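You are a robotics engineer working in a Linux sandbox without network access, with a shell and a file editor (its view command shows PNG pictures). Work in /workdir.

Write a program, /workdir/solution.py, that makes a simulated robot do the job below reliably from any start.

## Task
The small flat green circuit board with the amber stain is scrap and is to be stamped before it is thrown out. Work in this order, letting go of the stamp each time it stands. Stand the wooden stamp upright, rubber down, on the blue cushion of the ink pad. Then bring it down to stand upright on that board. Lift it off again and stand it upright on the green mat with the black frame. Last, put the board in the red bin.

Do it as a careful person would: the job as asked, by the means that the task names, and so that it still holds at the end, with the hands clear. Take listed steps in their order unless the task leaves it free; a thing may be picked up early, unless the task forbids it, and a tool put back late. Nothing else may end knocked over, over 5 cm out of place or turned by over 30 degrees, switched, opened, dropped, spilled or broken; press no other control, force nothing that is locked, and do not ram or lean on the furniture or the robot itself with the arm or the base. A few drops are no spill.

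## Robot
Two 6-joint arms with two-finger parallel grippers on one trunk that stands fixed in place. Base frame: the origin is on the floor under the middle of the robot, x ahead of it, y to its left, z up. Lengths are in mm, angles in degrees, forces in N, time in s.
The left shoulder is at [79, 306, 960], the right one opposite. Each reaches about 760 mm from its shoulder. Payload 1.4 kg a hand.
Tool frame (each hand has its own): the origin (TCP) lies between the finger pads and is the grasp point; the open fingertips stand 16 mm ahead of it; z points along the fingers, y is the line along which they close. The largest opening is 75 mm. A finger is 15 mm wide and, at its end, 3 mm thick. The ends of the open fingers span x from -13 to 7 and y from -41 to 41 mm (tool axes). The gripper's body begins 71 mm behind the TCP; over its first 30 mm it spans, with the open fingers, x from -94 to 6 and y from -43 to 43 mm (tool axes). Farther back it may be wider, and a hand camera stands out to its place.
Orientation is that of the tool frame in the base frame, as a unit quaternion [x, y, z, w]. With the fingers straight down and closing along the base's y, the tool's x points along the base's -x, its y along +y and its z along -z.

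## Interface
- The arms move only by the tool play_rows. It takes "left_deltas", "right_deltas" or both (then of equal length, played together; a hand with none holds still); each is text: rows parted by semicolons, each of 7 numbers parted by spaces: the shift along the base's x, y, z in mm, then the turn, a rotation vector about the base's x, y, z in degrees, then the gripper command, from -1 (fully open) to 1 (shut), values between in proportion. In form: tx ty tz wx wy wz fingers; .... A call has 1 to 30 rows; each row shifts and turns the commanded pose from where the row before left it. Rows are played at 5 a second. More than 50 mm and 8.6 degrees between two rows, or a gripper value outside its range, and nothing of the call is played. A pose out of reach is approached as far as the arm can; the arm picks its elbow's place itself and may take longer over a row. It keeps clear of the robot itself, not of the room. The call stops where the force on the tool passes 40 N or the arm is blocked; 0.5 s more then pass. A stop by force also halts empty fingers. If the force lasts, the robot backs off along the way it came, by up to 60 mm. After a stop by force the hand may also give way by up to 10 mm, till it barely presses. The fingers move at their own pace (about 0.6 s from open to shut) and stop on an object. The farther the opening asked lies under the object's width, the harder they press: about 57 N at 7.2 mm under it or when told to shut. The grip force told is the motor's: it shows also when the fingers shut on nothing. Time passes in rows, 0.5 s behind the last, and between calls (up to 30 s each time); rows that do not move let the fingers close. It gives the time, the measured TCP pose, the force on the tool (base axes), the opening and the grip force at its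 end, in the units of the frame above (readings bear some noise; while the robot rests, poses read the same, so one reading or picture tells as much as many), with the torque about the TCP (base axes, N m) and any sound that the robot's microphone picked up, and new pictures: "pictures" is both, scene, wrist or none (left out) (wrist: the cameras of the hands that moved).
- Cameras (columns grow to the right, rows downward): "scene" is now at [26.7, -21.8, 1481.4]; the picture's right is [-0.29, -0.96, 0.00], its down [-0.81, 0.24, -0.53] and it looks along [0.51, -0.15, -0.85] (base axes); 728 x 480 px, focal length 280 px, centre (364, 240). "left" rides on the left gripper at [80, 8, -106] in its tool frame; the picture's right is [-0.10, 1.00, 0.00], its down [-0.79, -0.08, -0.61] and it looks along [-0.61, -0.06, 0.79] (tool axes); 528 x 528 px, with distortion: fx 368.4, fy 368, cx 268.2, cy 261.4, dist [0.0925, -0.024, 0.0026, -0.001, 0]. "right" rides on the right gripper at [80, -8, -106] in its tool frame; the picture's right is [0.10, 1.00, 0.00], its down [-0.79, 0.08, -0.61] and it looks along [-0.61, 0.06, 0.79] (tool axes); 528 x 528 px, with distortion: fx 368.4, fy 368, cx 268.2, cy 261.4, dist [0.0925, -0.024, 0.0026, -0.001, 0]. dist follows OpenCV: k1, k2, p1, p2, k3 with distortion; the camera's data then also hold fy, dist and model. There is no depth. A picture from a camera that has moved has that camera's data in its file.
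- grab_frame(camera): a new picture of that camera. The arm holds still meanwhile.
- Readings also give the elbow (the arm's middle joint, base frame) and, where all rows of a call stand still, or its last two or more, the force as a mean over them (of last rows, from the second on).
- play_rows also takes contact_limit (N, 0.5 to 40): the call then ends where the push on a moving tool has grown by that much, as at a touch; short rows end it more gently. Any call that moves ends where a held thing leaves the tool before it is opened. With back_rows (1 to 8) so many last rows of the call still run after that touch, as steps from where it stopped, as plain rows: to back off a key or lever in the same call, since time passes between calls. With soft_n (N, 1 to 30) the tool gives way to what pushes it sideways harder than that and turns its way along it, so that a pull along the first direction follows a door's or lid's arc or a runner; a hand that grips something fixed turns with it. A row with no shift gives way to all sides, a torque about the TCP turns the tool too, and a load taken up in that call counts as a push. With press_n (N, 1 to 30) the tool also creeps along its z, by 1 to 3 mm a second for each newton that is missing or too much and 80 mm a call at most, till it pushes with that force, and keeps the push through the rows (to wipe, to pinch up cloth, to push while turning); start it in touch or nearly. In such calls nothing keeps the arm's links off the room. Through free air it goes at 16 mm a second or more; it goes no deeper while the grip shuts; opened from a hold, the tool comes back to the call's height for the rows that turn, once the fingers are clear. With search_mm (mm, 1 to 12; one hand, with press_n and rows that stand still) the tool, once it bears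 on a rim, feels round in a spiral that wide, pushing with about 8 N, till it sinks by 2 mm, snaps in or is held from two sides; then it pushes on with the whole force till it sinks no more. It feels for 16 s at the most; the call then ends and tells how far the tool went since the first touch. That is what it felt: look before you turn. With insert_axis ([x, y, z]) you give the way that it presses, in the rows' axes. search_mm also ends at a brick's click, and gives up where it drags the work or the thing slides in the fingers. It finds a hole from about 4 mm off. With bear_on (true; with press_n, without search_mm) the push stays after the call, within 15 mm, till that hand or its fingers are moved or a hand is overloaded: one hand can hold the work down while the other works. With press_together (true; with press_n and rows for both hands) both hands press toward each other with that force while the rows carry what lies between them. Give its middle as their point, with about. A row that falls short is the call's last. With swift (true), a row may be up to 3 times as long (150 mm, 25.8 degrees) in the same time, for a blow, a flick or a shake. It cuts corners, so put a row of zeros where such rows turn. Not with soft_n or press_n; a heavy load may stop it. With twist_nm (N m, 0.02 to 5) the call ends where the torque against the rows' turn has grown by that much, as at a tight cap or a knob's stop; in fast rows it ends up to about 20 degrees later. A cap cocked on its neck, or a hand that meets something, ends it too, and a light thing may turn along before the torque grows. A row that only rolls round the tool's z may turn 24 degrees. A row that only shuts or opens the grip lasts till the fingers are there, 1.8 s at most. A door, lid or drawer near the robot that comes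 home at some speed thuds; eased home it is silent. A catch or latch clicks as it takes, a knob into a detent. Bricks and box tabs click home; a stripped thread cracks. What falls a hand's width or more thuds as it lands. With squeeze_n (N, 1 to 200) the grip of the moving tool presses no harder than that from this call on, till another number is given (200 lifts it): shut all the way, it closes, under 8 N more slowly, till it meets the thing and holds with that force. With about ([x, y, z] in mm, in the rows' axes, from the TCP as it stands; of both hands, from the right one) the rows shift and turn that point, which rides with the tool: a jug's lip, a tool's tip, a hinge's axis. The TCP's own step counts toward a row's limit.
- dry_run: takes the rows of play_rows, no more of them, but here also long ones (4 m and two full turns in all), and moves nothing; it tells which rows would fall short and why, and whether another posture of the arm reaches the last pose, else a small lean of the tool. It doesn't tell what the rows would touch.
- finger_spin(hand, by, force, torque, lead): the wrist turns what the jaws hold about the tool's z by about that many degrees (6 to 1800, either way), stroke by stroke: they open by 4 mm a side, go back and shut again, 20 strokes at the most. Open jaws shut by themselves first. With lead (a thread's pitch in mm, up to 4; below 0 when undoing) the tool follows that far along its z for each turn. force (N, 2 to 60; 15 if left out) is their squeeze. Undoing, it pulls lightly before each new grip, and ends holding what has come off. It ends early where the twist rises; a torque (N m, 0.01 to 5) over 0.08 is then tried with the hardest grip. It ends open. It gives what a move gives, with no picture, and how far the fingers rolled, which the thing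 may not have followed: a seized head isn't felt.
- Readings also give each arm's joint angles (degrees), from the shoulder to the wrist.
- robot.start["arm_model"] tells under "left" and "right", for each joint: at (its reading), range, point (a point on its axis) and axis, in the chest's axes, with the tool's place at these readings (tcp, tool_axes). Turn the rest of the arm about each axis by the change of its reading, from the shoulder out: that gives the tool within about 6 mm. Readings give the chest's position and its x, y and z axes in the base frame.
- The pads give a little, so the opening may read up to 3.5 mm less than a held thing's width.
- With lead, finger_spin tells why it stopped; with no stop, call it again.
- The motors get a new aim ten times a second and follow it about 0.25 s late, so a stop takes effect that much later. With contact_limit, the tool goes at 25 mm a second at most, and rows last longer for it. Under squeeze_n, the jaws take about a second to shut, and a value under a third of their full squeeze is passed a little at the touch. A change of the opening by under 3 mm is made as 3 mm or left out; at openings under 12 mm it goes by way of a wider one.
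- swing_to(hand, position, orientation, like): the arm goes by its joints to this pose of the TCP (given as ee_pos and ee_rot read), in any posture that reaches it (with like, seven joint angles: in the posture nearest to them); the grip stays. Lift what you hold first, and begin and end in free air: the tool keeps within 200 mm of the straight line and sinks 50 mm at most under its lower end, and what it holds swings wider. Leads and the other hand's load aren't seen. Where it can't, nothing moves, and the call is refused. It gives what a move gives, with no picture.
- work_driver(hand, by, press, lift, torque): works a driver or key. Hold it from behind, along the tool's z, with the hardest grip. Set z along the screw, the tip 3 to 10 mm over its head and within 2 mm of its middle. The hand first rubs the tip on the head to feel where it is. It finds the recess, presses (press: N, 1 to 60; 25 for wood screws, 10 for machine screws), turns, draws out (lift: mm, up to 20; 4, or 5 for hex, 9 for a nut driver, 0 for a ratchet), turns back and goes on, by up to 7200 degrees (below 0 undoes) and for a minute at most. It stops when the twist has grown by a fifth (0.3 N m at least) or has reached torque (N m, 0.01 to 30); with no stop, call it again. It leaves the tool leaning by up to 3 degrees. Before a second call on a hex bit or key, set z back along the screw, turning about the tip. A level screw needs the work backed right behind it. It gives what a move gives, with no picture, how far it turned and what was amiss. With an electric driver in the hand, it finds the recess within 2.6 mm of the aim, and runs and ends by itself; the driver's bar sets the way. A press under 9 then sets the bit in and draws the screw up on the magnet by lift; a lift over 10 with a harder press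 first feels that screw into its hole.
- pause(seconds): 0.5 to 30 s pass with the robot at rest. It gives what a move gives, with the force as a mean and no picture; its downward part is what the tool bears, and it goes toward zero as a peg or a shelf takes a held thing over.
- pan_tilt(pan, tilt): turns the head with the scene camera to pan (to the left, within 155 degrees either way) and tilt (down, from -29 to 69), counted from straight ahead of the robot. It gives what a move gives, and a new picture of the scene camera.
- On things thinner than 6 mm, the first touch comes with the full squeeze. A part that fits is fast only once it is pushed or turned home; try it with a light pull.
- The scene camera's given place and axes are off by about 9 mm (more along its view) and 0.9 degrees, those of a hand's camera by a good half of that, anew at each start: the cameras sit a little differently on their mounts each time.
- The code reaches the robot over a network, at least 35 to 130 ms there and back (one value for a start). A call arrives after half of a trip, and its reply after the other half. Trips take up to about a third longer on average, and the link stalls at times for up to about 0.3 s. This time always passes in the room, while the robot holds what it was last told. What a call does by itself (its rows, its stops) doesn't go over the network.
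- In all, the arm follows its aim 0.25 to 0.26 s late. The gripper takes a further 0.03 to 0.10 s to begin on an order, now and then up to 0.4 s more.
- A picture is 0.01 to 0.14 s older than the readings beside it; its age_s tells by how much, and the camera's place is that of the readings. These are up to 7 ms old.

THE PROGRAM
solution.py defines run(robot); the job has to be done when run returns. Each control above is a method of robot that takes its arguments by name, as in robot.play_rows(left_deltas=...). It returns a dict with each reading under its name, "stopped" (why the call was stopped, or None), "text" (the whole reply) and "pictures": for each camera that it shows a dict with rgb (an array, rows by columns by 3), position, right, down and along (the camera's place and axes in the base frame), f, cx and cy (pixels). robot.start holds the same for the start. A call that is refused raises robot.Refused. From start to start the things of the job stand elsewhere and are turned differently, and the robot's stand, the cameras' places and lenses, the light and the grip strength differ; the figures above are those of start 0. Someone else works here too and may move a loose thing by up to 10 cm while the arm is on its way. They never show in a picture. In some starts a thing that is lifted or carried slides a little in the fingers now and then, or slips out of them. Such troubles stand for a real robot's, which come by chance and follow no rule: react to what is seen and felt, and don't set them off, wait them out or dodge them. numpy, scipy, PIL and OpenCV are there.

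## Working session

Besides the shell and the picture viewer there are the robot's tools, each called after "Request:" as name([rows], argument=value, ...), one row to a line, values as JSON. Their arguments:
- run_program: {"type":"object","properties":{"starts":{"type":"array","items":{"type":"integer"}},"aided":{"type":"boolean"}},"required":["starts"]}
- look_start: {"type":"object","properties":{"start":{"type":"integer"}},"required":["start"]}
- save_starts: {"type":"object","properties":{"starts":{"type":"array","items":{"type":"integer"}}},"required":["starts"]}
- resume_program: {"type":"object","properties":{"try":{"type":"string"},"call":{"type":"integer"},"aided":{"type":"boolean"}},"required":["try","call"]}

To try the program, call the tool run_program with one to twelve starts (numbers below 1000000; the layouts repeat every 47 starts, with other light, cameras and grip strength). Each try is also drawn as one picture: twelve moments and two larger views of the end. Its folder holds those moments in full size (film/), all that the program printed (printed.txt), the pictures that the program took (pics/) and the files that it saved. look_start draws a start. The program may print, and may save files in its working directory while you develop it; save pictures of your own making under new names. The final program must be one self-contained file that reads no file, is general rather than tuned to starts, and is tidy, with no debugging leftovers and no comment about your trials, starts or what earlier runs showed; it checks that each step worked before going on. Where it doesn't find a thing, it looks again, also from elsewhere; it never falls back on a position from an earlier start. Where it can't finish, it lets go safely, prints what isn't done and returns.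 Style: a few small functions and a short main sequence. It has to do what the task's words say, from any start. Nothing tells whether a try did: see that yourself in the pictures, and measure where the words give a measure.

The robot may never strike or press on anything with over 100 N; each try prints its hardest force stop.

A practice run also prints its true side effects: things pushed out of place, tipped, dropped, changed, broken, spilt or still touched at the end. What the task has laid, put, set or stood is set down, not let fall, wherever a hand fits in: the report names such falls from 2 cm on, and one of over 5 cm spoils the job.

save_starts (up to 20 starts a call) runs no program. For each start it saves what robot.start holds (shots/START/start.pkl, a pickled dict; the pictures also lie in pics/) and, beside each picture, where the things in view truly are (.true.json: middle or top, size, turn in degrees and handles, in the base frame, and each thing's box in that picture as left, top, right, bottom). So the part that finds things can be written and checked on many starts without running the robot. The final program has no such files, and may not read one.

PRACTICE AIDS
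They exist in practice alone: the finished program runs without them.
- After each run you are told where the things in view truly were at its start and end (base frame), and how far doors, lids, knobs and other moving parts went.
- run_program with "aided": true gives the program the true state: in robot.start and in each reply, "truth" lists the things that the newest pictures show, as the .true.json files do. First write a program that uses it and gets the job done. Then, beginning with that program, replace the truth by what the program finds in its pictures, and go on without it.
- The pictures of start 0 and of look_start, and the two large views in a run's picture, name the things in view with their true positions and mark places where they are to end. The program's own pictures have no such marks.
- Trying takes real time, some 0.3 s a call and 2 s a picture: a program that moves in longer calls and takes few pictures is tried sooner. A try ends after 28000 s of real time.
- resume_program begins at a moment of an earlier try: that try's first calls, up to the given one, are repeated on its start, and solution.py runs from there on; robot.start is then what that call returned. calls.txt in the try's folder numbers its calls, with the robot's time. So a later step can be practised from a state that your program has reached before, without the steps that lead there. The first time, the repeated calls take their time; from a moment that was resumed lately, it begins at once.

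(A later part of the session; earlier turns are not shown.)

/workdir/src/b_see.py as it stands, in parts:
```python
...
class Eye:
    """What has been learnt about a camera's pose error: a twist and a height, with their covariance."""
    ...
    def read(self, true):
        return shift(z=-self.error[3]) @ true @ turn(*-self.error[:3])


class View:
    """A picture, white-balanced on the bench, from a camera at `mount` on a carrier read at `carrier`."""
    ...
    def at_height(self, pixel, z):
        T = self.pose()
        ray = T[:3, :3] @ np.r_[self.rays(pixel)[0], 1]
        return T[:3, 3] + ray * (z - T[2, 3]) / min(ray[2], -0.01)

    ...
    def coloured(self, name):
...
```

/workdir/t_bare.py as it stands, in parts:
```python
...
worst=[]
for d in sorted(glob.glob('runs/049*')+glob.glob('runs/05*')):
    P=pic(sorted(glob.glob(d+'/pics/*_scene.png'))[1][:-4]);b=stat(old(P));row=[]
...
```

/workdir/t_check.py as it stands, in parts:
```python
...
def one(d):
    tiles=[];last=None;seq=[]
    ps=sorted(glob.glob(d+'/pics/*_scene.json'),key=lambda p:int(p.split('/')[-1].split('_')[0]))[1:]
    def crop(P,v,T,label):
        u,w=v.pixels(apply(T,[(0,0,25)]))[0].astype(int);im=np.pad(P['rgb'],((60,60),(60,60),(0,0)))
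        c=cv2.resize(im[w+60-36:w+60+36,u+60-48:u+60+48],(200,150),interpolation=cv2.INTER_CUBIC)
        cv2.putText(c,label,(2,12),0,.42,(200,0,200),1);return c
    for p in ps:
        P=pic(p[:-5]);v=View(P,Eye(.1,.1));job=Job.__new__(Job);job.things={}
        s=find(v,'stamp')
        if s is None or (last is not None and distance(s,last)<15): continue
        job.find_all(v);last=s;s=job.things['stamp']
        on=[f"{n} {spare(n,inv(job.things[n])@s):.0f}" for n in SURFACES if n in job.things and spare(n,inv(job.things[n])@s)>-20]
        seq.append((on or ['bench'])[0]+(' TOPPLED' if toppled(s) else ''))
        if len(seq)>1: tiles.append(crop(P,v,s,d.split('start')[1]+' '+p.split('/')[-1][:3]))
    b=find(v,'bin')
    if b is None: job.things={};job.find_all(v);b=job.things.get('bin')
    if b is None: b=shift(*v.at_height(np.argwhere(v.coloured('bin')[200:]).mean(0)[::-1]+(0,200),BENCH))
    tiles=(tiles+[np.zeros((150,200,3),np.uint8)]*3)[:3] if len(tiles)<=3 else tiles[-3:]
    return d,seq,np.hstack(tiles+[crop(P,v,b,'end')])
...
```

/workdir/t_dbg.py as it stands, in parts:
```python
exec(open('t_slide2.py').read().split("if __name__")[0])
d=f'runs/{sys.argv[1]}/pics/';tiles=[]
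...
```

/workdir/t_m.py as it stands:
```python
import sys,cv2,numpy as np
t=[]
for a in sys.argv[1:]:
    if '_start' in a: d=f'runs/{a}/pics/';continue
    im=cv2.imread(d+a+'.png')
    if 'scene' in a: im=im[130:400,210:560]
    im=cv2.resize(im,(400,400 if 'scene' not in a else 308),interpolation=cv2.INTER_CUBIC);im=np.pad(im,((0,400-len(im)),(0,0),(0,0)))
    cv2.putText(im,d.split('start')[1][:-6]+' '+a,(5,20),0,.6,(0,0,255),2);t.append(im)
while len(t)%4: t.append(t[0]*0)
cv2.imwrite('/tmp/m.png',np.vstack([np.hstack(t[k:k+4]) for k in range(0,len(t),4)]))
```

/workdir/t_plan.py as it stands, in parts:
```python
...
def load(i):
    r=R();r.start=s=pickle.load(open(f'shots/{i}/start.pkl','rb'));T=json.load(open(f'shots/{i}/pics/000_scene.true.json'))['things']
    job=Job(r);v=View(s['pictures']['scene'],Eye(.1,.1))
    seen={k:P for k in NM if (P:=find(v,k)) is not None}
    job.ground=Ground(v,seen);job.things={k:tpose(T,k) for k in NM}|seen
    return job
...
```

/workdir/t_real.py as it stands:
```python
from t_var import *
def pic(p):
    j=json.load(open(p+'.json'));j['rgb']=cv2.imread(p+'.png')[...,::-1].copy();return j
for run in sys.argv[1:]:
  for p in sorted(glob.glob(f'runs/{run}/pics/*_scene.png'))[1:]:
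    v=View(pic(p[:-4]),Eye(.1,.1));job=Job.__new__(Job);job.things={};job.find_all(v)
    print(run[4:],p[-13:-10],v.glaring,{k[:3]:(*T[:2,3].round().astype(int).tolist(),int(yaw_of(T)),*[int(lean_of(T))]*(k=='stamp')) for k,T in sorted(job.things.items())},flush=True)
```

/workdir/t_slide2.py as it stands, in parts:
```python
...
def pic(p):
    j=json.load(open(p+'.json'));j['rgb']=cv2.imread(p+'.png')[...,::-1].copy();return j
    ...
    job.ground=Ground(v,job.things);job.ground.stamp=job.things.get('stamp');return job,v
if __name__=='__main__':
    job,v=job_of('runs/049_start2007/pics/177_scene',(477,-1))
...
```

View /tmp/m.png

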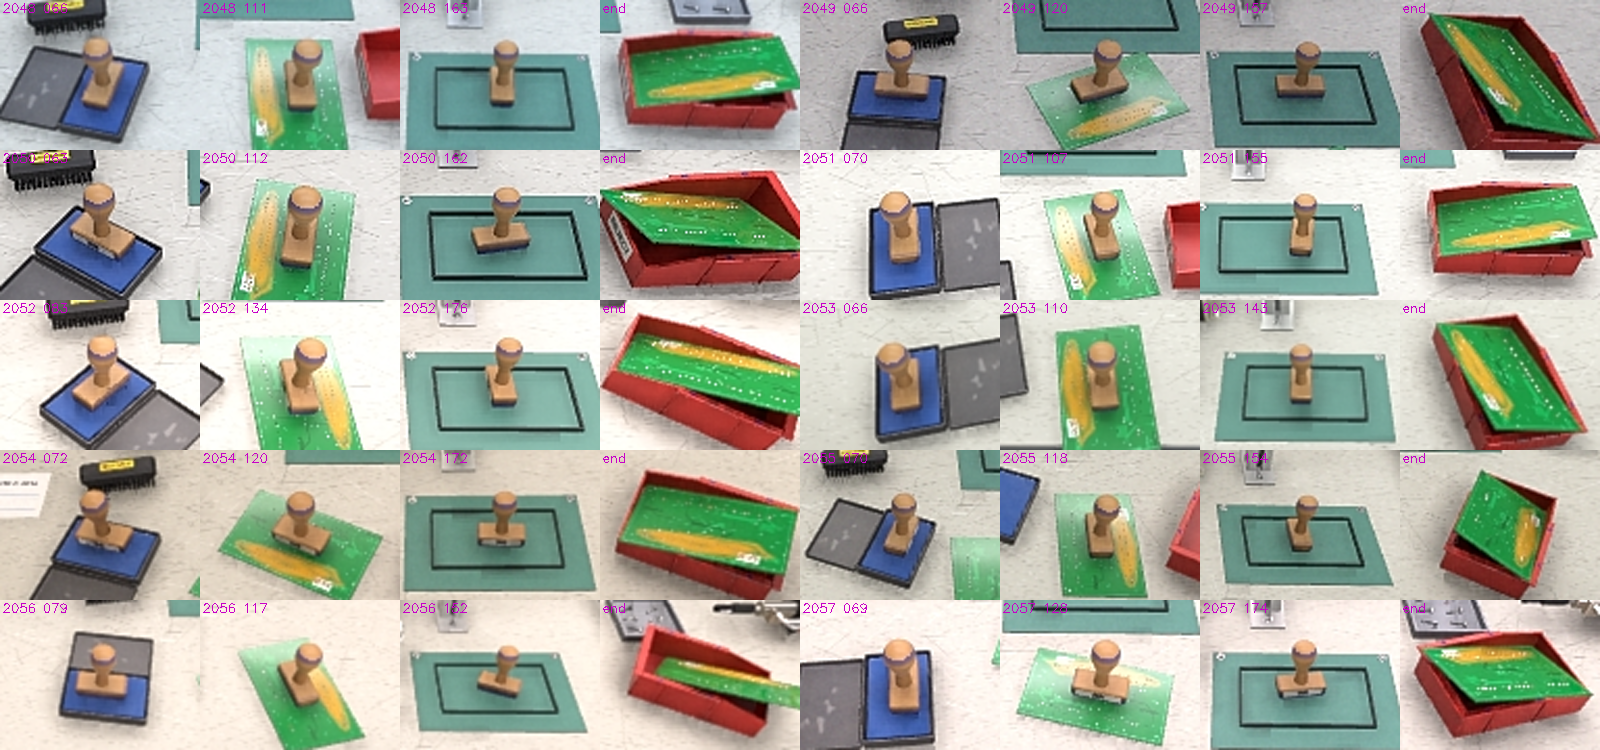

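```bash
cd /workdir && ls runs/055_start2056/film; ls runs/055_start2056/pics | grep png | tail -8; tail -42 runs/055_start2056/calls.txt | tr '\n' '|'
```

```text
00_0s.png
01_23s.png
02_41s.png
03_65s.png
04_91s.png
05_106s.png
06_137s.png
07_163s.png
08_200s.png
09_229s.png
10_271s.png
11_293s.png
181_right.png
185_right.png
188_scene.png
194_scene.png
197_right.png
200_right.png
218_scene.png
219_scene.png
149 231.8 s play_rows|150 231.9 s dry_run|151 233.8 s play_rows|152 233.9 s grab_frame|153 235.1 s dry_run|154 239.5 s play_rows|155 239.6 s grab_frame|156 239.8 s dry_run|157 240.9 s play_rows|158 241.0 s grab_frame|159 242.8 s play_rows|160 243.8 s play_rows|161 244.9 s pan_tilt|162 247.5 s play_rows|163 248.5 s play_rows|164 251.8 s play_rows|165 254.1 s play_rows|166 255.9 s play_rows|167 257.0 s pan_tilt|168 257.5 s dry_run|169 260.9 s play_rows|170 261.1 s grab_frame|171 261.8 s dry_run|172 263.2 s play_rows|173 263.3 s grab_frame|174 264.8 s play_rows|175 265.8 s play_rows|176 267.6 s play_rows|177 268.8 s play_rows|178 269.9 s play_rows|179 270.9 s play_rows|180 273.5 s play_rows|181 274.5 s play_rows|182 275.9 s play_rows|183 277.1 s play_rows|184 279.1 s play_rows|185 282.0 s play_rows|186 282.1 s dry_run|187 288.9 s play_rows|188 290.3 s play_rows|189 291.4 s pan_tilt|190 292.6 s pan_tilt|
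```

View /workdir/runs/055_start2056/film.png

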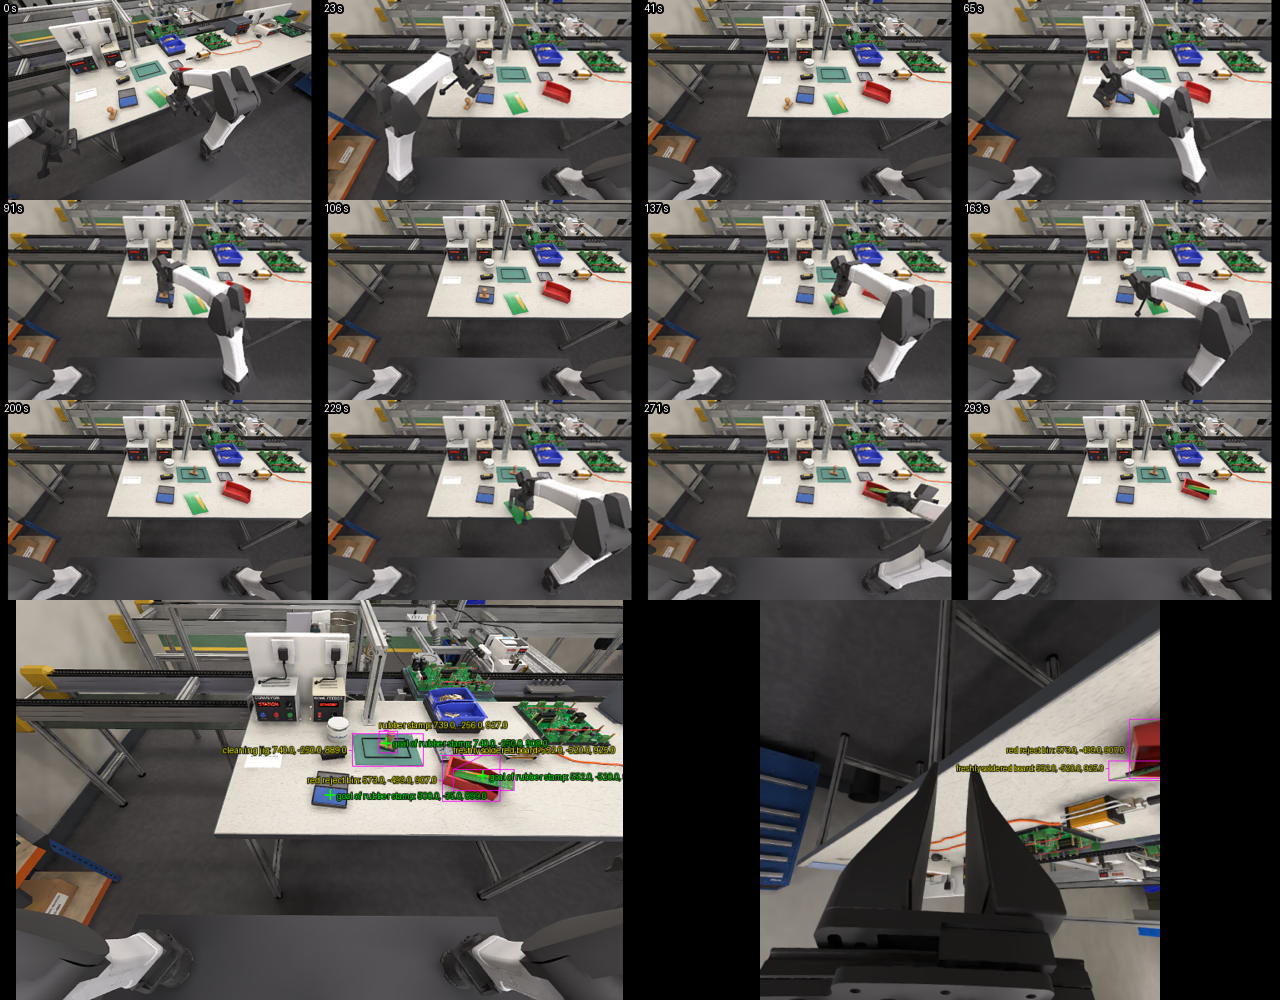

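```bash
cd /workdir && cat > t_tmp.py <<'E'
exec(open('t_slide2.py').read().split("if __name__")[0])
tiles=[]
for d in sorted(glob.glob('runs/049*')+glob.glob('runs/05[0-5]*')):
    ps=sorted(glob.glob(d+'/pics/*_scene.json'));ps=[p for p in ps if abs(json.load(open(p))['along'][1])<.05]
    P=pic(ps[-1][:-5]);v=View(P,Eye(.1,.1))
    red=v.coloured('bin');n,lab,st,c=cv2.connectedComponentsWithStats(red.astype(np.uint8))
    ok=[i for i in range(1,n) if (abs(v.at_height(c[i],900)[:2]-(480,-350))<(160,280)).all() and st[i,4]>15]
    m=np.isin(lab,ok);ys,xs=np.nonzero(m);u,w=(xs.min()+xs.max())//2,(ys.min()+ys.max())//2
    t=cv2.resize(P['rgb'][w-45:w+45,u-66:u+66],(198,135),interpolation=cv2.INTER_CUBIC);cv2.putText(t,d.split('start')[1],(2,12),0,.45,(200,0,200),1);tiles.append(t)
while len(tiles)%8: tiles.append(tiles[0]*0)
cv2.imwrite('/tmp/m.png',np.vstack([np.hstack(tiles[k:k+8]) for k in range(0,len(tiles),8)])[...,::-1])
E
python t_tmp.py
```

```text
(no output)
```

View /tmp/m.png

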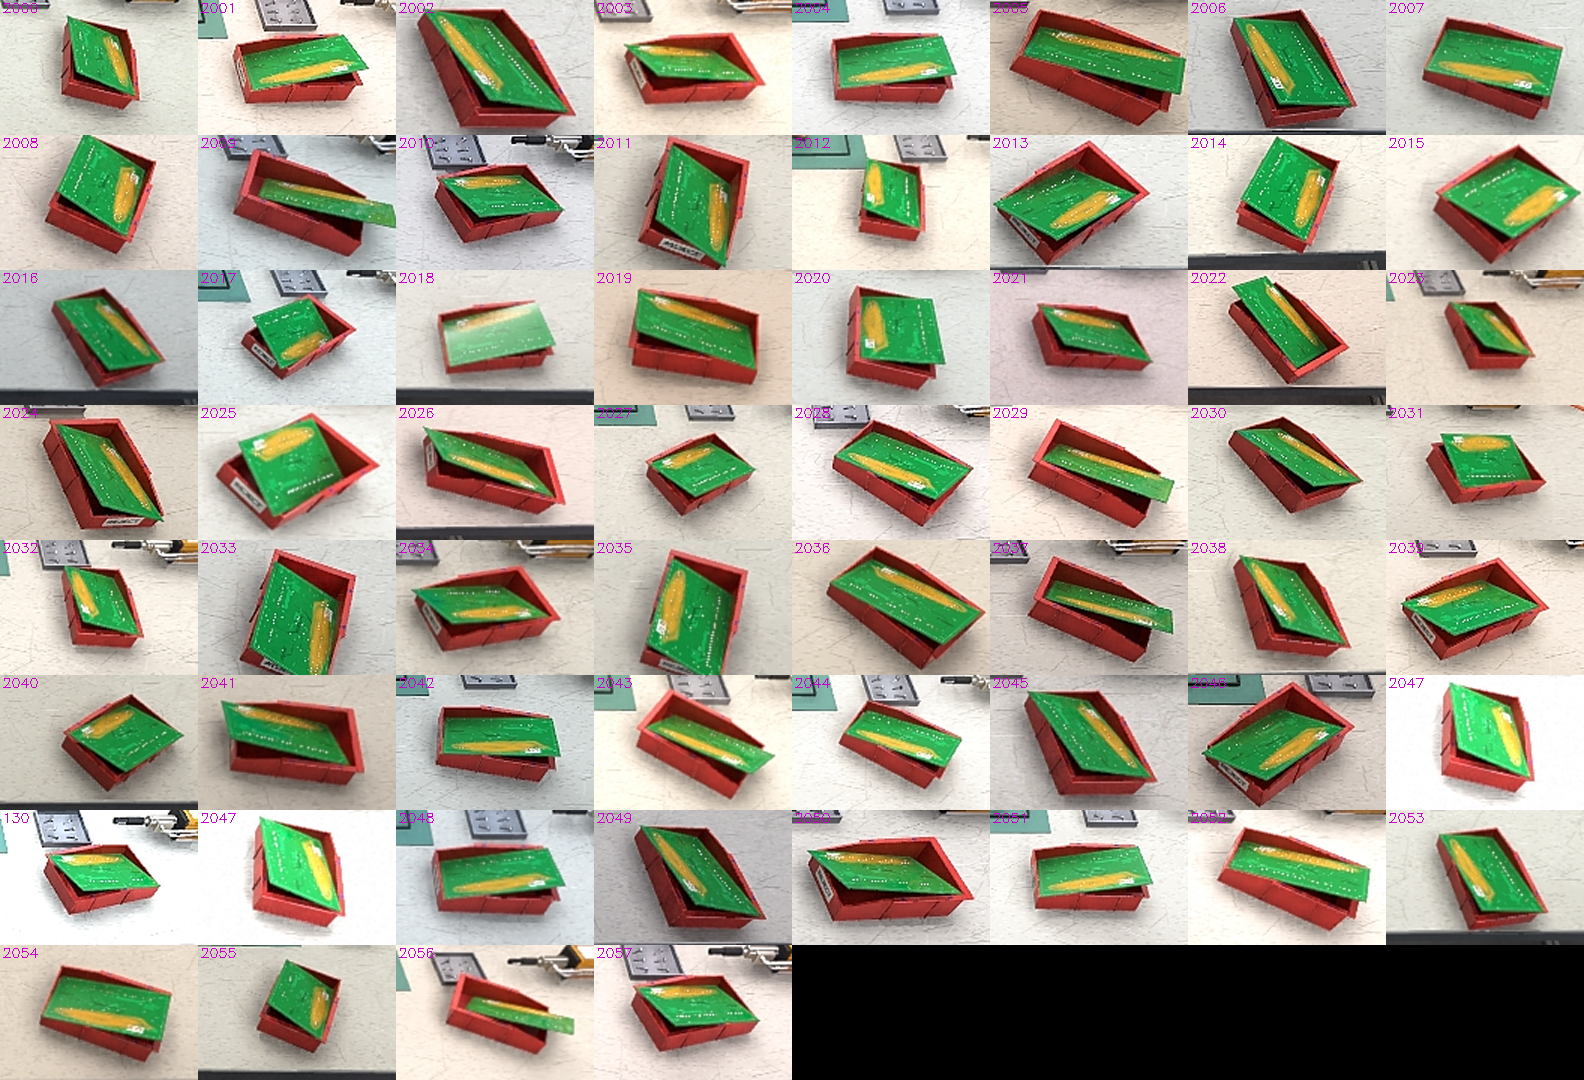

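Request:
run_program(starts=[3101,3107,3113,3119,3125,3131,3137,3143,3149,3155])

```text
start 3101: the program ran to its end; ended at 358 s after 252 calls; force stops 0; side effects: none; picture: runs/056_start3101/film.png
truly, at the start (base frame, mm): rubber stamp middle [499.0, 314.0, 924.0], turned -17.0 degrees; ink pad top [579.0, 75.0, 899.0], turned -3.0 degrees; freshly soldered board middle [580.0, -124.0, 887.0], turned 128.0 degrees; cleaning jig middle [740.0, -50.0, 889.0], turned -90.0 degrees; red reject bin middle [484.0, -387.0, 907.0], turned 161.0 degrees; ink pad middle [581.0, 111.0, 893.0], turned -3.0 degrees; route card middle [670.0, 400.0, 886.0], turned -90.0 degrees; grey screw dish middle [710.0, -280.0, 892.0], turned -90.0 degrees; hexagon socket middle [705.0, -381.0, 916.0], turned to 0.0 degrees (shut 0.0, open 360.0); driver spindle middle [705.0, -405.0, 916.0], slid to -0.0 (shut 0.0, open 8.0); antistatic brush middle [690.0, 135.0, 902.0], turned -80.0 degrees
truly, at the end (base frame, mm): rubber stamp middle [733.0, -52.0, 927.0], turned -87.0 degrees; ink pad top [579.0, 75.0, 899.0], turned -3.0 degrees; freshly soldered board middle [494.0, -393.0, 924.0], turned 163.0 degrees; cleaning jig middle [740.0, -50.0, 889.0], turned -90.0 degrees; red reject bin middle [496.0, -388.0, 907.0], turned 164.0 degrees
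truly, parts that move: hexagon socket turns from 0 (shut) to 360 (open) degrees: 0 at the start, 0 to 0 on the way, 0 at the end; driver spindle slides from 0 (shut) to 8 (open) mm: -0 at the start, -0 to -0 on the way, -0 at the end; feed rate dial turns from -45 (shut) to 45 (open) degrees: -45 at the start, -45 to -45 on the way, -45 at the end; bowl feeder switch turns from -12 (shut) to 12 (open) degrees: -12 at the start, -12 to -12 on the way, -12 at the end; conveyor main switch turns from -45 (shut) to 45 (open) degrees: 45 at the start, 45 to 45 on the way, 45 at the end; green send button slides from 0 (shut) to 4 (open) mm: -0 at the start, -0 to -0 on the way, -0 at the end; red stop button slides from 0 (shut) to 4 (open) mm: -0 at the start, -0 to -0 on the way, -0 at the end; blue return button slides from 0 (shut) to 4 (open) mm: -0 at the start, -0 to -0 on the way, -0 at the end
Done.

start 3107: the program ran to its end; ended at 373 s after 260 calls; force stops 0; side effects: none; picture: runs/056_start3107/film.png
truly, at the start (base frame, mm): rubber stamp middle [429.0, 181.0, 924.0], turned -27.0 degrees; ink pad top [433.0, 43.0, 899.0], turned 176.0 degrees; freshly soldered board middle [400.0, -188.0, 887.0], turned 60.0 degrees; cleaning jig middle [690.0, -300.0, 889.0], turned -90.0 degrees; red reject bin top [400.0, -557.0, 888.0], turned -107.0 degrees; red reject bin middle [400.0, -558.0, 907.0], turned -107.0 degrees; route card middle [620.0, 150.0, 886.0], turned -90.0 degrees; ink pad middle [431.0, 7.0, 893.0], turned 176.0 degrees; grey screw dish middle [660.0, -530.0, 892.0], turned -90.0 degrees; antistatic brush middle [590.0, -70.0, 902.0], turned -80.0 degrees; hexagon socket middle [655.0, -631.0, 916.0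], turned to 0.0 degrees (shut 0.0, open 360.0)
truly, at the end (base frame, mm): rubber stamp middle [697.0, -303.0, 927.0], turned 81.0 degrees; ink pad top [433.0, 43.0, 899.0], turned 176.0 degrees; freshly soldered board middle [409.0, -554.0, 924.0], turned -109.0 degrees; cleaning jig middle [690.0, -300.0, 889.0], turned -90.0 degrees; red reject bin top [409.0, -565.0, 888.0], turned -111.0 degrees; red reject bin middle [408.0, -566.0, 907.0], turned -111.0 degrees
truly, parts that move: hexagon socket turns from 0 (shut) to 360 (open) degrees: 0 at the start, 0 to 0 on the way, 0 at the end; blue return button slides from 0 (shut) to 4 (open) mm: -0 at the start, -0 to -0 on the way, -0 at the end; red stop button slides from 0 (shut) to 4 (open) mm: -0 at the start, -0 to -0 on the way, -0 at the end; conveyor main switch turns from -45 (shut) to 45 (open) degrees: 45 at the start, 45 to 45 on the way, 45 at the end; green send button slides from 0 (shut) to 4 (open) mm: -0 at the start, -0 to -0 on the way, -0 at the end; bowl feeder switch turns from -12 (shut) to 12 (open) degrees: -12 at the start, -12 to -12 on the way, -12 at the end; feed rate dial turns from -45 (shut) to 45 (open) degrees: -45 at the start, -45 to -45 on the way, -45 at the end; driver spindle slides from 0 (shut) to 8 (open) mm: -0 at the start, -0 to -0 on the way, -0 at the end
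Setback: the board is not where it was.
Done.

start 3113: the program ran to its end; ended at 293 s after 184 calls; force stops 0; side effects: none; picture: runs/056_start3113/film.png
truly, at the start (base frame, mm): rubber stamp middle [525.0, 286.0, 924.0], turned 76.0 degrees; ink pad top [427.0, 138.0, 899.0], turned -81.0 degrees; freshly soldered board middle [393.0, -14.0, 887.0], turned -157.0 degrees; cleaning jig middle [690.0, -50.0, 889.0], turned -90.0 degrees; red reject bin top [506.0, -305.0, 888.0], turned 177.0 degrees; red reject bin middle [505.0, -305.0, 907.0], turned 177.0 degrees; ink pad middle [463.0, 143.0, 893.0], turned -81.0 degrees; route card middle [620.0, 400.0, 886.0], turned -90.0 degrees; hexagon socket middle [655.0, -381.0, 916.0], turned to 0.0 degrees (shut 0.0, open 360.0); driver spindle middle [655.0, -405.0, 916.0], slid to -0.0 (shut 0.0, open 8.0); grey screw dish middle [660.0, -280.0, 892.0], turned -90.0 degrees; amber standoff driver middle [673.0, -520.0, 913.0], turned -180.0 degrees; antistatic brush middle [640.0, 151.0, 902.0], turned -80.0 degrees
truly, at the end (base frame, mm): rubber stamp middle [692.0, -53.0, 927.0], turned 75.0 degrees; ink pad top [427.0, 137.0, 899.0], turned -81.0 degrees; freshly soldered board middle [509.0, -306.0, 924.0], turned 177.0 degrees; cleaning jig middle [690.0, -50.0, 889.0], turned -90.0 degrees; red reject bin middle [510.0, -310.0, 907.0], turned 176.0 degrees
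truly, parts that move: hexagon socket turns from 0 (shut) to 360 (open) degrees: 0 at the start, 0 to 0 on the way, 0 at the end; driver spindle slides from 0 (shut) to 8 (open) mm: -0 at the start, -0 to -0 on the way, -0 at the end; conveyor main switch turns from -45 (shut) to 45 (open) degrees: 45 at the start, 45 to 45 on the way, 45 at the end; green send button slides from 0 (shut) to 4 (open) mm: -0 at the start, -0 to -0 on the way, -0 at the end; red stop button slides from 0 (shut) to 4 (open) mm: -0 at the start, -0 to -0 on the way, -0 at the end; bowl feeder switch turns from -12 (shut) to 12 (open) degrees: -12 at the start, -12 to -12 on the way, -12 at the end; blue return button slides from 0 (shut) to 4 (open) mm: -0 at the start, -0 to -0 on the way, -0 at the end; feed rate dial turns from -45 (shut) to 45 (open) degrees: -45 at the start, -45 to -45 on the way, -45 at the end
Done.

start 3119: the program ran to its end; ended at 313 s after 208 calls; force stops 0; side effects: none; picture: runs/056_start3119/film.png
truly, at the start (base frame, mm): rubber stamp middle [493.0, 205.0, 924.0], turned 8.0 degrees; ink pad top [373.0, 60.0, 899.0], turned -113.0 degrees; freshly soldered board middle [479.0, -188.0, 887.0], turned -89.0 degrees; cleaning jig middle [690.0, -200.0, 889.0], turned -90.0 degrees; red reject bin middle [411.0, -501.0, 907.0], turned 175.0 degrees; ink pad middle [406.0, 46.0, 893.0], turned -113.0 degrees; route card middle [620.0, 250.0, 886.0], turned -90.0 degrees; antistatic brush middle [577.0, 30.0, 902.0], turned -80.0 degrees; grey screw dish middle [660.0, -430.0, 892.0], turned -90.0 degrees; driver spindle middle [655.0, -555.0, 916.0], slid to -0.0 (shut 0.0, open 8.0)
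truly, at the end (base frame, mm): rubber stamp middle [708.0, -193.0, 927.0], turned 88.0 degrees; ink pad top [373.0, 60.0, 899.0], turned -113.0 degrees; freshly soldered board middle [420.0, -503.0, 924.0], turned 172.0 degrees; cleaning jig middle [690.0, -200.0, 889.0], turned -90.0 degrees; red reject bin middle [421.0, -507.0, 907.0], turned 173.0 degrees
truly, parts that move: driver spindle slides from 0 (shut) to 8 (open) mm: -0 at the start, -0 to -0 on the way, -0 at the end; conveyor main switch turns from -45 (shut) to 45 (open) degrees: 45 at the start, 45 to 45 on the way, 45 at the end; red stop button slides from 0 (shut) to 4 (open) mm: -0 at the start, -0 to -0 on the way, -0 at the end; blue return button slides from 0 (shut) to 4 (open) mm: -0 at the start, -0 to -0 on the way, -0 at the end; green send button slides from 0 (shut) to 4 (open) mm: -0 at the start, -0 to -0 on the way, -0 at the end; bowl feeder switch turns from -12 (shut) to 12 (open) degrees: -12 at the start, -12 to -12 on the way, -12 at the end; feed rate dial turns from -45 (shut) to 45 (open) degrees: -45 at the start, -45 to -45 on the way, -45 at the end; hexagon socket turns from 0 (shut) to 360 (open) degrees: 0 at the start, 0 to 0 on the way, 0 at the end
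Done.

start 3125: the program ran to its end; ended at 313 s after 204 calls; force stops 0; side effects: none; picture: runs/056_start3125/film.png
truly, at the start (base frame, mm): rubber stamp middle [511.0, 280.0, 924.0], turned 134.0 degrees; ink pad top [367.0, 264.0, 899.0], turned -180.0 degrees; freshly soldered board middle [474.0, 19.0, 887.0], turned -90.0 degrees; cleaning jig middle [690.0, -150.0, 889.0], turned -90.0 degrees; red reject bin top [504.0, -351.0, 888.0], turned -123.0 degrees; ink pad middle [367.0, 228.0, 893.0], turned -180.0 degrees; red reject bin middle [503.0, -352.0, 907.0], turned -123.0 degrees; route card middle [620.0, 300.0, 886.0], turned -90.0 degrees; grey screw dish middle [660.0, -380.0, 892.0], turned -90.0 degrees; hexagon socket middle [655.0, -481.0, 916.0], turned to 0.0 degrees (shut 0.0, open 360.0); driver spindle middle [655.0, -505.0, 916.0], slid to -0.0 (shut 0.0, open 8.0); antistatic brush middle [640.0, 170.0, 902.0], turned -80.0 degrees; amber standoff driver middle [673.0, -620.0, 913.0], turned -180.0 degrees
truly, at the end (base frame, mm): rubber stamp middle [696.0, -138.0, 927.0], turned 90.0 degrees; ink pad top [367.0, 264.0, 899.0], turned -180.0 degrees; freshly soldered board middle [511.0, -340.0, 924.0], turned -124.0 degrees; cleaning jig middle [690.0, -150.0, 889.0], turned -90.0 degrees; red reject bin top [504.0, -352.0, 888.0], turned -124.0 degrees; red reject bin middle [503.0, -353.0, 907.0], turned -124.0 degrees; ink pad middle [367.0, 228.0, 893.0], turned -180.0 degrees
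truly, parts that move: hexagon socket turns from 0 (shut) to 360 (open) degrees: 0 at the start, 0 to 0 on the way, 0 at the end; driver spindle slides from 0 (shut) to 8 (open) mm: -0 at the start, -0 to -0 on the way, -0 at the end; conveyor main switch turns from -45 (shut) to 45 (open) degrees: 45 at the start, 45 to 45 on the way, 45 at the end; blue return button slides from 0 (shut) to 4 (open) mm: -0 at the start, -0 to -0 on the way, -0 at the end; red stop button slides from 0 (shut) to 4 (open) mm: -0 at the start, -0 to -0 on the way, -0 at the end; green send button slides from 0 (shut) to 4 (open) mm: -0 at the start, -0 to -0 on the way, -0 at the end; bowl feeder switch turns from -12 (shut) to 12 (open) degrees: -12 at the start, -12 to -12 on the way, -12 at the end; feed rate dial turns from -45 (shut) to 45 (open) degrees: -45 at the start, -45 to -45 on the way, -45 at the end
Done.

start 3131: the program ran to its end; ended at 330 s after 215 calls; force stops 0; side effects: none; picture: runs/056_start3131/film.png
truly, at the start (base frame, mm): rubber stamp middle [540.0, 328.0, 924.0], turned -112.0 degrees; ink pad top [528.0, 62.0, 899.0], turned 57.0 degrees; freshly soldered board middle [456.0, -83.0, 887.0], turned 168.0 degrees; cleaning jig middle [690.0, -150.0, 889.0], turned -90.0 degrees; red reject bin top [488.0, -437.0, 888.0], turned -88.0 degrees; red reject bin middle [488.0, -438.0, 907.0], turned -88.0 degrees; route card middle [620.0, 300.0, 886.0], turned -90.0 degrees; grey screw dish middle [660.0, -380.0, 892.0], turned -90.0 degrees; hexagon socket middle [655.0, -481.0, 916.0], turned to 0.0 degrees (shut 0.0, open 360.0); ink pad middle [498.0, 82.0, 893.0], turned 57.0 degrees; driver spindle middle [655.0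, -505.0, 916.0], slid to -0.0 (shut 0.0, open 8.0); antistatic brush middle [640.0, 118.0, 902.0], turned -80.0 degrees; amber standoff driver middle [673.0, -620.0, 913.0], turned -180.0 degrees
truly, at the end (base frame, mm): rubber stamp middle [688.0, -152.0, 927.0], turned 100.0 degrees; ink pad top [528.0, 62.0, 899.0], turned 57.0 degrees; freshly soldered board middle [493.0, -420.0, 924.0], turned 91.0 degrees; cleaning jig middle [690.0, -150.0, 889.0], turned -90.0 degrees; red reject bin top [494.0, -438.0, 888.0], turned -89.0 degrees; red reject bin middle [494.0, -439.0, 907.0], turned -89.0 degrees
truly, parts that move: hexagon socket turns from 0 (shut) to 360 (open) degrees: 0 at the start, 0 to 0 on the way, 0 at the end; driver spindle slides from 0 (shut) to 8 (open) mm: -0 at the start, -0 to -0 on the way, -0 at the end; feed rate dial turns from -45 (shut) to 45 (open) degrees: -45 at the start, -45 to -45 on the way, -45 at the end; bowl feeder switch turns from -12 (shut) to 12 (open) degrees: -12 at the start, -12 to -12 on the way, -12 at the end; blue return button slides from 0 (shut) to 4 (open) mm: -0 at the start, -0 to -0 on the way, -0 at the end; red stop button slides from 0 (shut) to 4 (open) mm: -0 at the start, -0 to -0 on the way, -0 at the end; conveyor main switch turns from -45 (shut) to 45 (open) degrees: 45 at the start, 45 to 45 on the way, 45 at the end; green send button slides from 0 (shut) to 4 (open) mm: -0 at the start, -0 to -0 on the way, -0 at the end
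Done.

start 3137: the program ran to its end; ended at 276 s after 189 calls; force stops 0; side effects: none; picture: runs/056_start3137/film.png
truly, at the start (base frame, mm): rubber stamp middle [445.0, 67.0, 924.0], turned 150.0 degrees; ink pad top [500.0, -35.0, 899.0], turned -98.0 degrees; freshly soldered board middle [472.0, -222.0, 887.0], turned 14.0 degrees; cleaning jig middle [740.0, -250.0, 889.0], turned -90.0 degrees; red reject bin middle [549.0, -497.0, 907.0], turned 61.0 degrees; ink pad middle [536.0, -40.0, 893.0], turned -98.0 degrees; route card middle [670.0, 200.0, 886.0], turned -90.0 degrees; grey screw dish middle [710.0, -480.0, 892.0], turned -90.0 degrees
truly, at the end (base frame, mm): rubber stamp middle [735.0, -253.0, 927.0], turned 69.0 degrees; ink pad top [500.0, -35.0, 899.0], turned -98.0 degrees; freshly soldered board middle [549.0, -526.0, 926.0], turned 56.0 degrees; cleaning jig middle [740.0, -250.0, 889.0], turned -90.0 degrees; red reject bin middle [570.0, -500.0, 907.0], turned 61.0 degrees
truly, parts that move: conveyor main switch turns from -45 (shut) to 45 (open) degrees: 45 at the start, 45 to 45 on the way, 45 at the end; hexagon socket turns from 0 (shut) to 360 (open) degrees: 0 at the start, 0 to 0 on the way, 0 at the end; driver spindle slides from 0 (shut) to 8 (open) mm: -0 at the start, -0 to -0 on the way, -0 at the end; feed rate dial turns from -45 (shut) to 45 (open) degrees: -45 at the start, -45 to -45 on the way, -45 at the end; bowl feeder switch turns from -12 (shut) to 12 (open) degrees: -12 at the start, -12 to -12 on the way, -12 at the end; green send button slides from 0 (shut) to 4 (open) mm: -0 at the start, -0 to -0 on the way, -0 at the end; red stop button slides from 0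 (shut) to 4 (open) mm: -0 at the start, -0 to -0 on the way, -0 at the end
Done.

start 3143: the program ran to its end; ended at 342 s after 230 calls; force stops 0; side effects: none; picture: runs/056_start3143/film.png
truly, at the start (base frame, mm): rubber stamp middle [389.0, 230.0, 924.0], turned -98.0 degrees; ink pad top [424.0, 42.0, 899.0], turned 20.0 degrees; freshly soldered board middle [512.0, -122.0, 887.0], turned -7.0 degrees; cleaning jig middle [690.0, -200.0, 889.0], turned -90.0 degrees; red reject bin top [422.0, -318.0, 888.0], turned 128.0 degrees; red reject bin middle [421.0, -317.0, 907.0], turned 128.0 degrees; ink pad middle [412.0, 76.0, 893.0], turned 20.0 degrees; route card middle [620.0, 250.0, 886.0], turned -90.0 degrees; antistatic brush middle [640.0, 119.0, 902.0], turned -80.0 degrees; hexagon socket middle [655.0, -531.0, 916.0], turned to 0.0 degrees (shut 0.0, open 360.0); driver spindle middle [655.0, -555.0, 916.0], slid to -0.0 (shut 0.0, open 8.0); grey screw dish middle [660.0, -430.0, 892.0], turned -90.0 degrees
truly, at the end (base frame, mm): rubber stamp middle [695.0, -197.0, 927.0], turned -177.0 degrees; ink pad top [424.0, 42.0, 899.0], turned 20.0 degrees; freshly soldered board middle [430.0, -310.0, 925.0], turned -50.0 degrees; cleaning jig middle [690.0, -200.0, 889.0], turned -90.0 degrees; red reject bin middle [434.0, -310.0, 907.0], turned 129.0 degrees
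truly, parts that move: hexagon socket turns from 0 (shut) to 360 (open) degrees: 0 at the start, 0 to 0 on the way, 0 at the end; driver spindle slides from 0 (shut) to 8 (open) mm: -0 at the start, -0 to -0 on the way, -0 at the end; feed rate dial turns from -45 (shut) to 45 (open) degrees: -45 at the start, -45 to -45 on the way, -45 at the end; bowl feeder switch turns from -12 (shut) to 12 (open) degrees: -12 at the start, -12 to -12 on the way, -12 at the end; conveyor main switch turns from -45 (shut) to 45 (open) degrees: 45 at the start, 45 to 45 on the way, 45 at the end; green send button slides from 0 (shut) to 4 (open) mm: -0 at the start, -0 to -0 on the way, -0 at the end
Setback: the board is not where it was.
Done.

start 3149: the program ran to its end; ended at 371 s after 259 calls; force stops 0; side effects: none; picture: runs/056_start3149/film.png
truly, at the start (base frame, mm): rubber stamp middle [509.0, 148.0, 924.0], turned -29.0 degrees; ink pad top [441.0, 44.0, 899.0], turned -103.0 degrees; freshly soldered board middle [457.0, -162.0, 887.0], turned 110.0 degrees; cleaning jig middle [690.0, -200.0, 889.0], turned -90.0 degrees; red reject bin middle [434.0, -469.0, 907.0], turned 87.0 degrees; route card middle [620.0, 250.0, 886.0], turned -90.0 degrees; grey screw dish middle [660.0, -430.0, 892.0], turned -90.0 degrees; ink pad middle [476.0, 36.0, 893.0], turned -103.0 degrees; hexagon socket middle [655.0, -531.0, 916.0], turned to 0.0 degrees (shut 0.0, open 360.0); driver spindle middle [655.0, -555.0, 916.0], slid to -0.0 (shut 0.0, open 8.0); antistatic brush middle [597.0, 30.0, 902.0], turned -80.0 degrees
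truly, at the end (base frame, mm): rubber stamp middle [697.0, -203.0, 927.0], turned -90.0 degrees; ink pad top [441.0, 44.0, 899.0], turned -103.0 degrees; freshly soldered board middle [433.0, -479.0, 925.0], turned 87.0 degrees; cleaning jig middle [690.0, -200.0, 889.0], turned -90.0 degrees; red reject bin middle [440.0, -480.0, 907.0], turned 89.0 degrees
truly, parts that move: hexagon socket turns from 0 (shut) to 360 (open) degrees: 0 at the start, 0 to 0 on the way, 0 at the end; driver spindle slides from 0 (shut) to 8 (open) mm: -0 at the start, -0 to -0 on the way, -0 at the end; conveyor main switch turns from -45 (shut) to 45 (open) degrees: 45 at the start, 45 to 45 on the way, 45 at the end; bowl feeder switch turns from -12 (shut) to 12 (open) degrees: -12 at the start, -12 to -12 on the way, -12 at the end; green send button slides from 0 (shut) to 4 (open) mm: -0 at the start, -0 to -0 on the way, -0 at the end; feed rate dial turns from -45 (shut) to 45 (open) degrees: -45 at the start, -45 to -45 on the way, -45 at the end; red stop button slides from 0 (shut) to 4 (open) mm: -0 at the start, -0 to -0 on the way, -0 at the end; blue return button slides from 0 (shut) to 4 (open) mm: -0 at the start, -0 to -0 on the way, -0 at the end
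Done.

start 3155: the program ran to its end; ended at 434 s after 279 calls; force stops 0; side effects: none; picture: runs/056_start3155/film.png
truly, at the start (base frame, mm): rubber stamp middle [527.0, 335.0, 924.0], turned -23.0 degrees; ink pad top [543.0, 113.0, 899.0], turned 90.0 degrees; freshly soldered board middle [431.0, -64.0, 887.0], turned 39.0 degrees; cleaning jig middle [690.0, -100.0, 889.0], turned -90.0 degrees; red reject bin top [463.0, -267.0, 888.0], turned 118.0 degrees; red reject bin middle [462.0, -266.0, 907.0], turned 118.0 degrees; route card middle [620.0, 350.0, 886.0], turned -90.0 degrees; ink pad middle [507.0, 113.0, 893.0], turned 90.0 degrees; hexagon socket middle [655.0, -431.0, 916.0], turned to 0.0 degrees (shut 0.0, open 360.0); grey screw dish middle [660.0, -330.0, 892.0], turned -90.0 degrees; driver spindle middle [655.0, -455.0, 916.0], slid to -0.0 (shut 0.0, open 8.0); antistatic brush middle [640.0, 194.0, 902.0], turned -80.0 degrees; amber standoff driver middle [673.0, -570.0, 913.0], turned -180.0 degrees
truly, at the end (base frame, mm): rubber stamp middle [697.0, -99.0, 927.0], turned -119.0 degrees; ink pad top [557.0, 129.0, 899.0], turned 67.0 degrees; freshly soldered board middle [468.0, -273.0, 924.0], turned -62.0 degrees; cleaning jig middle [690.0, -100.0, 889.0], turned -90.0 degrees; red reject bin top [465.0, -277.0, 888.0], turned 117.0 degrees; red reject bin middle [464.0, -276.0, 907.0], turned 117.0 degrees
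truly, parts that move: hexagon socket turns from 0 (shut) to 360 (open) degrees: 0 at the start, 0 to 0 on the way, 0 at the end; driver spindle slides from 0 (shut) to 8 (open) mm: -0 at the start, -0 to -0 on the way, -0 at the end; feed rate dial turns from -45 (shut) to 45 (open) degrees: -45 at the start, -45 to -45 on the way, -45 at the end; conveyor main switch turns from -45 (shut) to 45 (open) degrees: 45 at the start, 45 to 45 on the way, 45 at the end; red stop button slides from 0 (shut) to 4 (open) mm: -0 at the start, -0 to -0 on the way, -0 at the end; green send button slides from 0 (shut) to 4 (open) mm: -0 at the start, -0 to -0 on the way, -0 at the end; blue return button slides from 0 (shut) to 4 (open) mm: -0 at the start, -0 to -0 on the way, -0 at the end; bowl feeder switch turns from -12 (shut) to 12 (open) degrees: -12 at the start, -12 to -12 on the way, -12 at the end
Setback: the right arm stopped: out of reach.
Setback: the right arm stopped: out of reach.
Done.
```

```bash
cd /workdir && export OMP_NUM_THREADS=1 OPENBLAS_NUM_THREADS=1 && ls runs/056_start3155/pics | grep png | sed 's/.png//' | tr '\n' ' '; python t_real.py 056_start3155 | cut -d' ' -f2,4-
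```

```text
000_left 000_right 000_scene 007_scene 011_left 014_left 018_left 023_scene 024_scene 028_left 030_left 034_left 037_left 041_left 045_left 048_left 065_scene 066_scene 070_left 072_left 078_left 083_left 087_left 090_left 094_left 097_left 112_scene 113_scene 117_right 120_right 123_right 127_right 129_right 133_right 138_right 141_right 147_right 162_scene 163_scene 164_scene 167_right 170_right 176_right 189_right 193_right 196_right 199_scene 209_scene 210_scene 213_right 216_right 220_right 223_right 226_scene 236_scene 237_scene 240_right 243_right 251_right 265_right 268_right 271_right 274_scene 282_scene 286_right 289_right 312_scene 313_scene 007 {'bin': (465, -278, 118), 'boa': (428, -70, 40), 'cus': (537, 110, 92), 'mat': (688, -104, 91), 'sta': (516, 332, 159, 0)}
023 {'bin': (465, -278, 118), 'boa': (428, -70, 40), 'cus': (537, 110, 92), 'mat': (688, -103, 91), 'sta': (516, 332, 159, 0)}
024 {'bin': (465, -278, 118), 'boa': (428, -70, 40), 'cus': (536, 110, 91), 'mat': (688, -104, 91), 'sta': (516, 332, 159, 0)}
065 {'bin': (465, -278, 118), 'boa': (428, -70, 40), 'cus': (536, 110, 91), 'mat': (688, -103, 91), 'sta': (546, 107, 92, 0)}
066 {'bin': (465, -278, 118), 'boa': (428, -70, 40), 'cus': (536, 110, 91), 'mat': (688, -104, 91), 'sta': (546, 107, 92, 0)}
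112 {'bin': (465, -278, 118), 'boa': (428, -71, 40), 'cus': (536, 110, 91), 'mat': (688, -103, 91), 'sta': (433, -73, 40, 0)}
113 {'bin': (465, -278, 118), 'boa': (428, -71, 40), 'cus': (536, 110, 91), 'mat': (688, -104, 91), 'sta': (433, -73, 40, 0)}
162 {'bin': (465, -278, 118), 'boa': (428, -70, 40), 'cus': (537, 110, 91), 'mat': (688, -103, 91), 'sta': (696, -101, 59, 0)}
163 {'bin': (465, -278, 118), 'boa': (428, -70, 40), 'cus': (537, 110, 92), 'mat': (688, -103, 91), 'sta': (696, -101, 59, 0)}
164 {'bin': (465, -278, 118), 'boa': (428, -70, 40), 'cus': (537, 110, 92), 'mat': (688, -103, 91), 'sta': (696, -101, 59, 0)}
199 {'bin': (465, -278, 118), 'boa': (349, -67, 24), 'cus': (537, 110, 91), 'mat': (688, -103, 91), 'sta': (696, -101, 59, 0)}
209 {'bin': (465, -278, 118), 'boa': (348, -67, 25), 'cus': (537, 110, 92), 'mat': (688, -104, 91), 'sta': (696, -101, 59, 0)}
210 {'bin': (465, -278, 118), 'boa': (348, -67, 25), 'cus': (537, 110, 91), 'mat': (687, -104, 91), 'sta': (696, -101, 59, 0)}
226 {'bin': (465, -278, 118), 'boa': (349, -67, 24), 'cus': (537, 110, 92), 'mat': (688, -103, 91), 'sta': (696, -101, 59, 0)}
236 {'bin': (465, -278, 118), 'boa': (348, -67, 25), 'cus': (537, 110, 91), 'mat': (688, -104, 91), 'sta': (696, -101, 58, 0)}
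237 {'bin': (465, -278, 118), 'boa': (348, -67, 25), 'cus': (537, 110, 92), 'mat': (688, -104, 91), 'sta': (696, -101, 59, 0)}
274 {'bin': (465, -278, 118), 'boa': (346, 78, 66), 'cus': (549, 126, 68), 'mat': (688, -104, 91), 'sta': (696, -101, 59, 0)}
282 {'bin': (465, -278, 118), 'boa': (397, 96, 85), 'cus': (549, 126, 68), 'mat': (688, -104, 91), 'sta': (696, -101, 59, 0)}
312 {'bin': (467, -288, 117), 'boa': (499, -302, 118), 'cus': (549, 126, 68), 'mat': (688, -103, 91), 'sta': (695, -101, 59, 0)}
313 {'bin': (467, -288, 117), 'boa': (499, -302, 118), 'cus': (549, 126, 68), 'mat': (688, -104, 91), 'sta': (696, -101, 58, 0)}
```

```bash
cd /workdir && python t_m.py 056_start3155 164_scene 196_right 199_scene 226_scene 237_scene 251_right 265_right 268_right 271_right 274_scene 282_scene 312_scene && python -c "
import cv2;im=cv2.imread('/tmp/m.png');cv2.imwrite('/tmp/m.png',cv2.resize(im,None,fx=.8,fy=.8,interpolation=cv2.INTER_AREA))"; sed -n 168,215p runs/056_start3155/calls.txt | tr '\n' '|'
```

```text
168 255.2 s grab_frame|169 256.9 s play_rows|170 257.8 s play_rows|171 258.9 s pan_tilt|172 260.3 s play_rows|173 262.3 s play_rows|174 264.2 s play_rows|175 266.4 s play_rows|176 268.0 s play_rows|177 268.1 s dry_run|178 274.6 s play_rows|179 277.6 s play_rows|180 278.6 s pan_tilt|181 279.8 s pan_tilt|182 282.3 s dry_run|183 286.1 s play_rows|184 286.1 s grab_frame|185 286.6 s dry_run|186 289.2 s play_rows|187 289.3 s grab_frame|188 290.3 s dry_run|189 295.9 s play_rows|190 295.9 s grab_frame|191 296.2 s dry_run|192 298.0 s play_rows|193 298.0 s grab_frame|194 299.7 s play_rows|195 300.7 s play_rows|196 301.8 s pan_tilt|197 303.2 s play_rows|198 305.1 s play_rows|199 307.1 s play_rows|200 309.3 s play_rows|201 311.1 s play_rows|202 311.2 s dry_run|203 317.7 s play_rows|204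 320.7 s play_rows|205 321.8 s pan_tilt|206 323.0 s pan_tilt|207 326.3 s dry_run|208 330.1 s play_rows|209 330.2 s grab_frame|210 330.8 s dry_run|211 333.4 s play_rows|212 333.5 s grab_frame|213 334.6 s dry_run|214 338.8 s play_rows|215 339.8 s play_rows|
```

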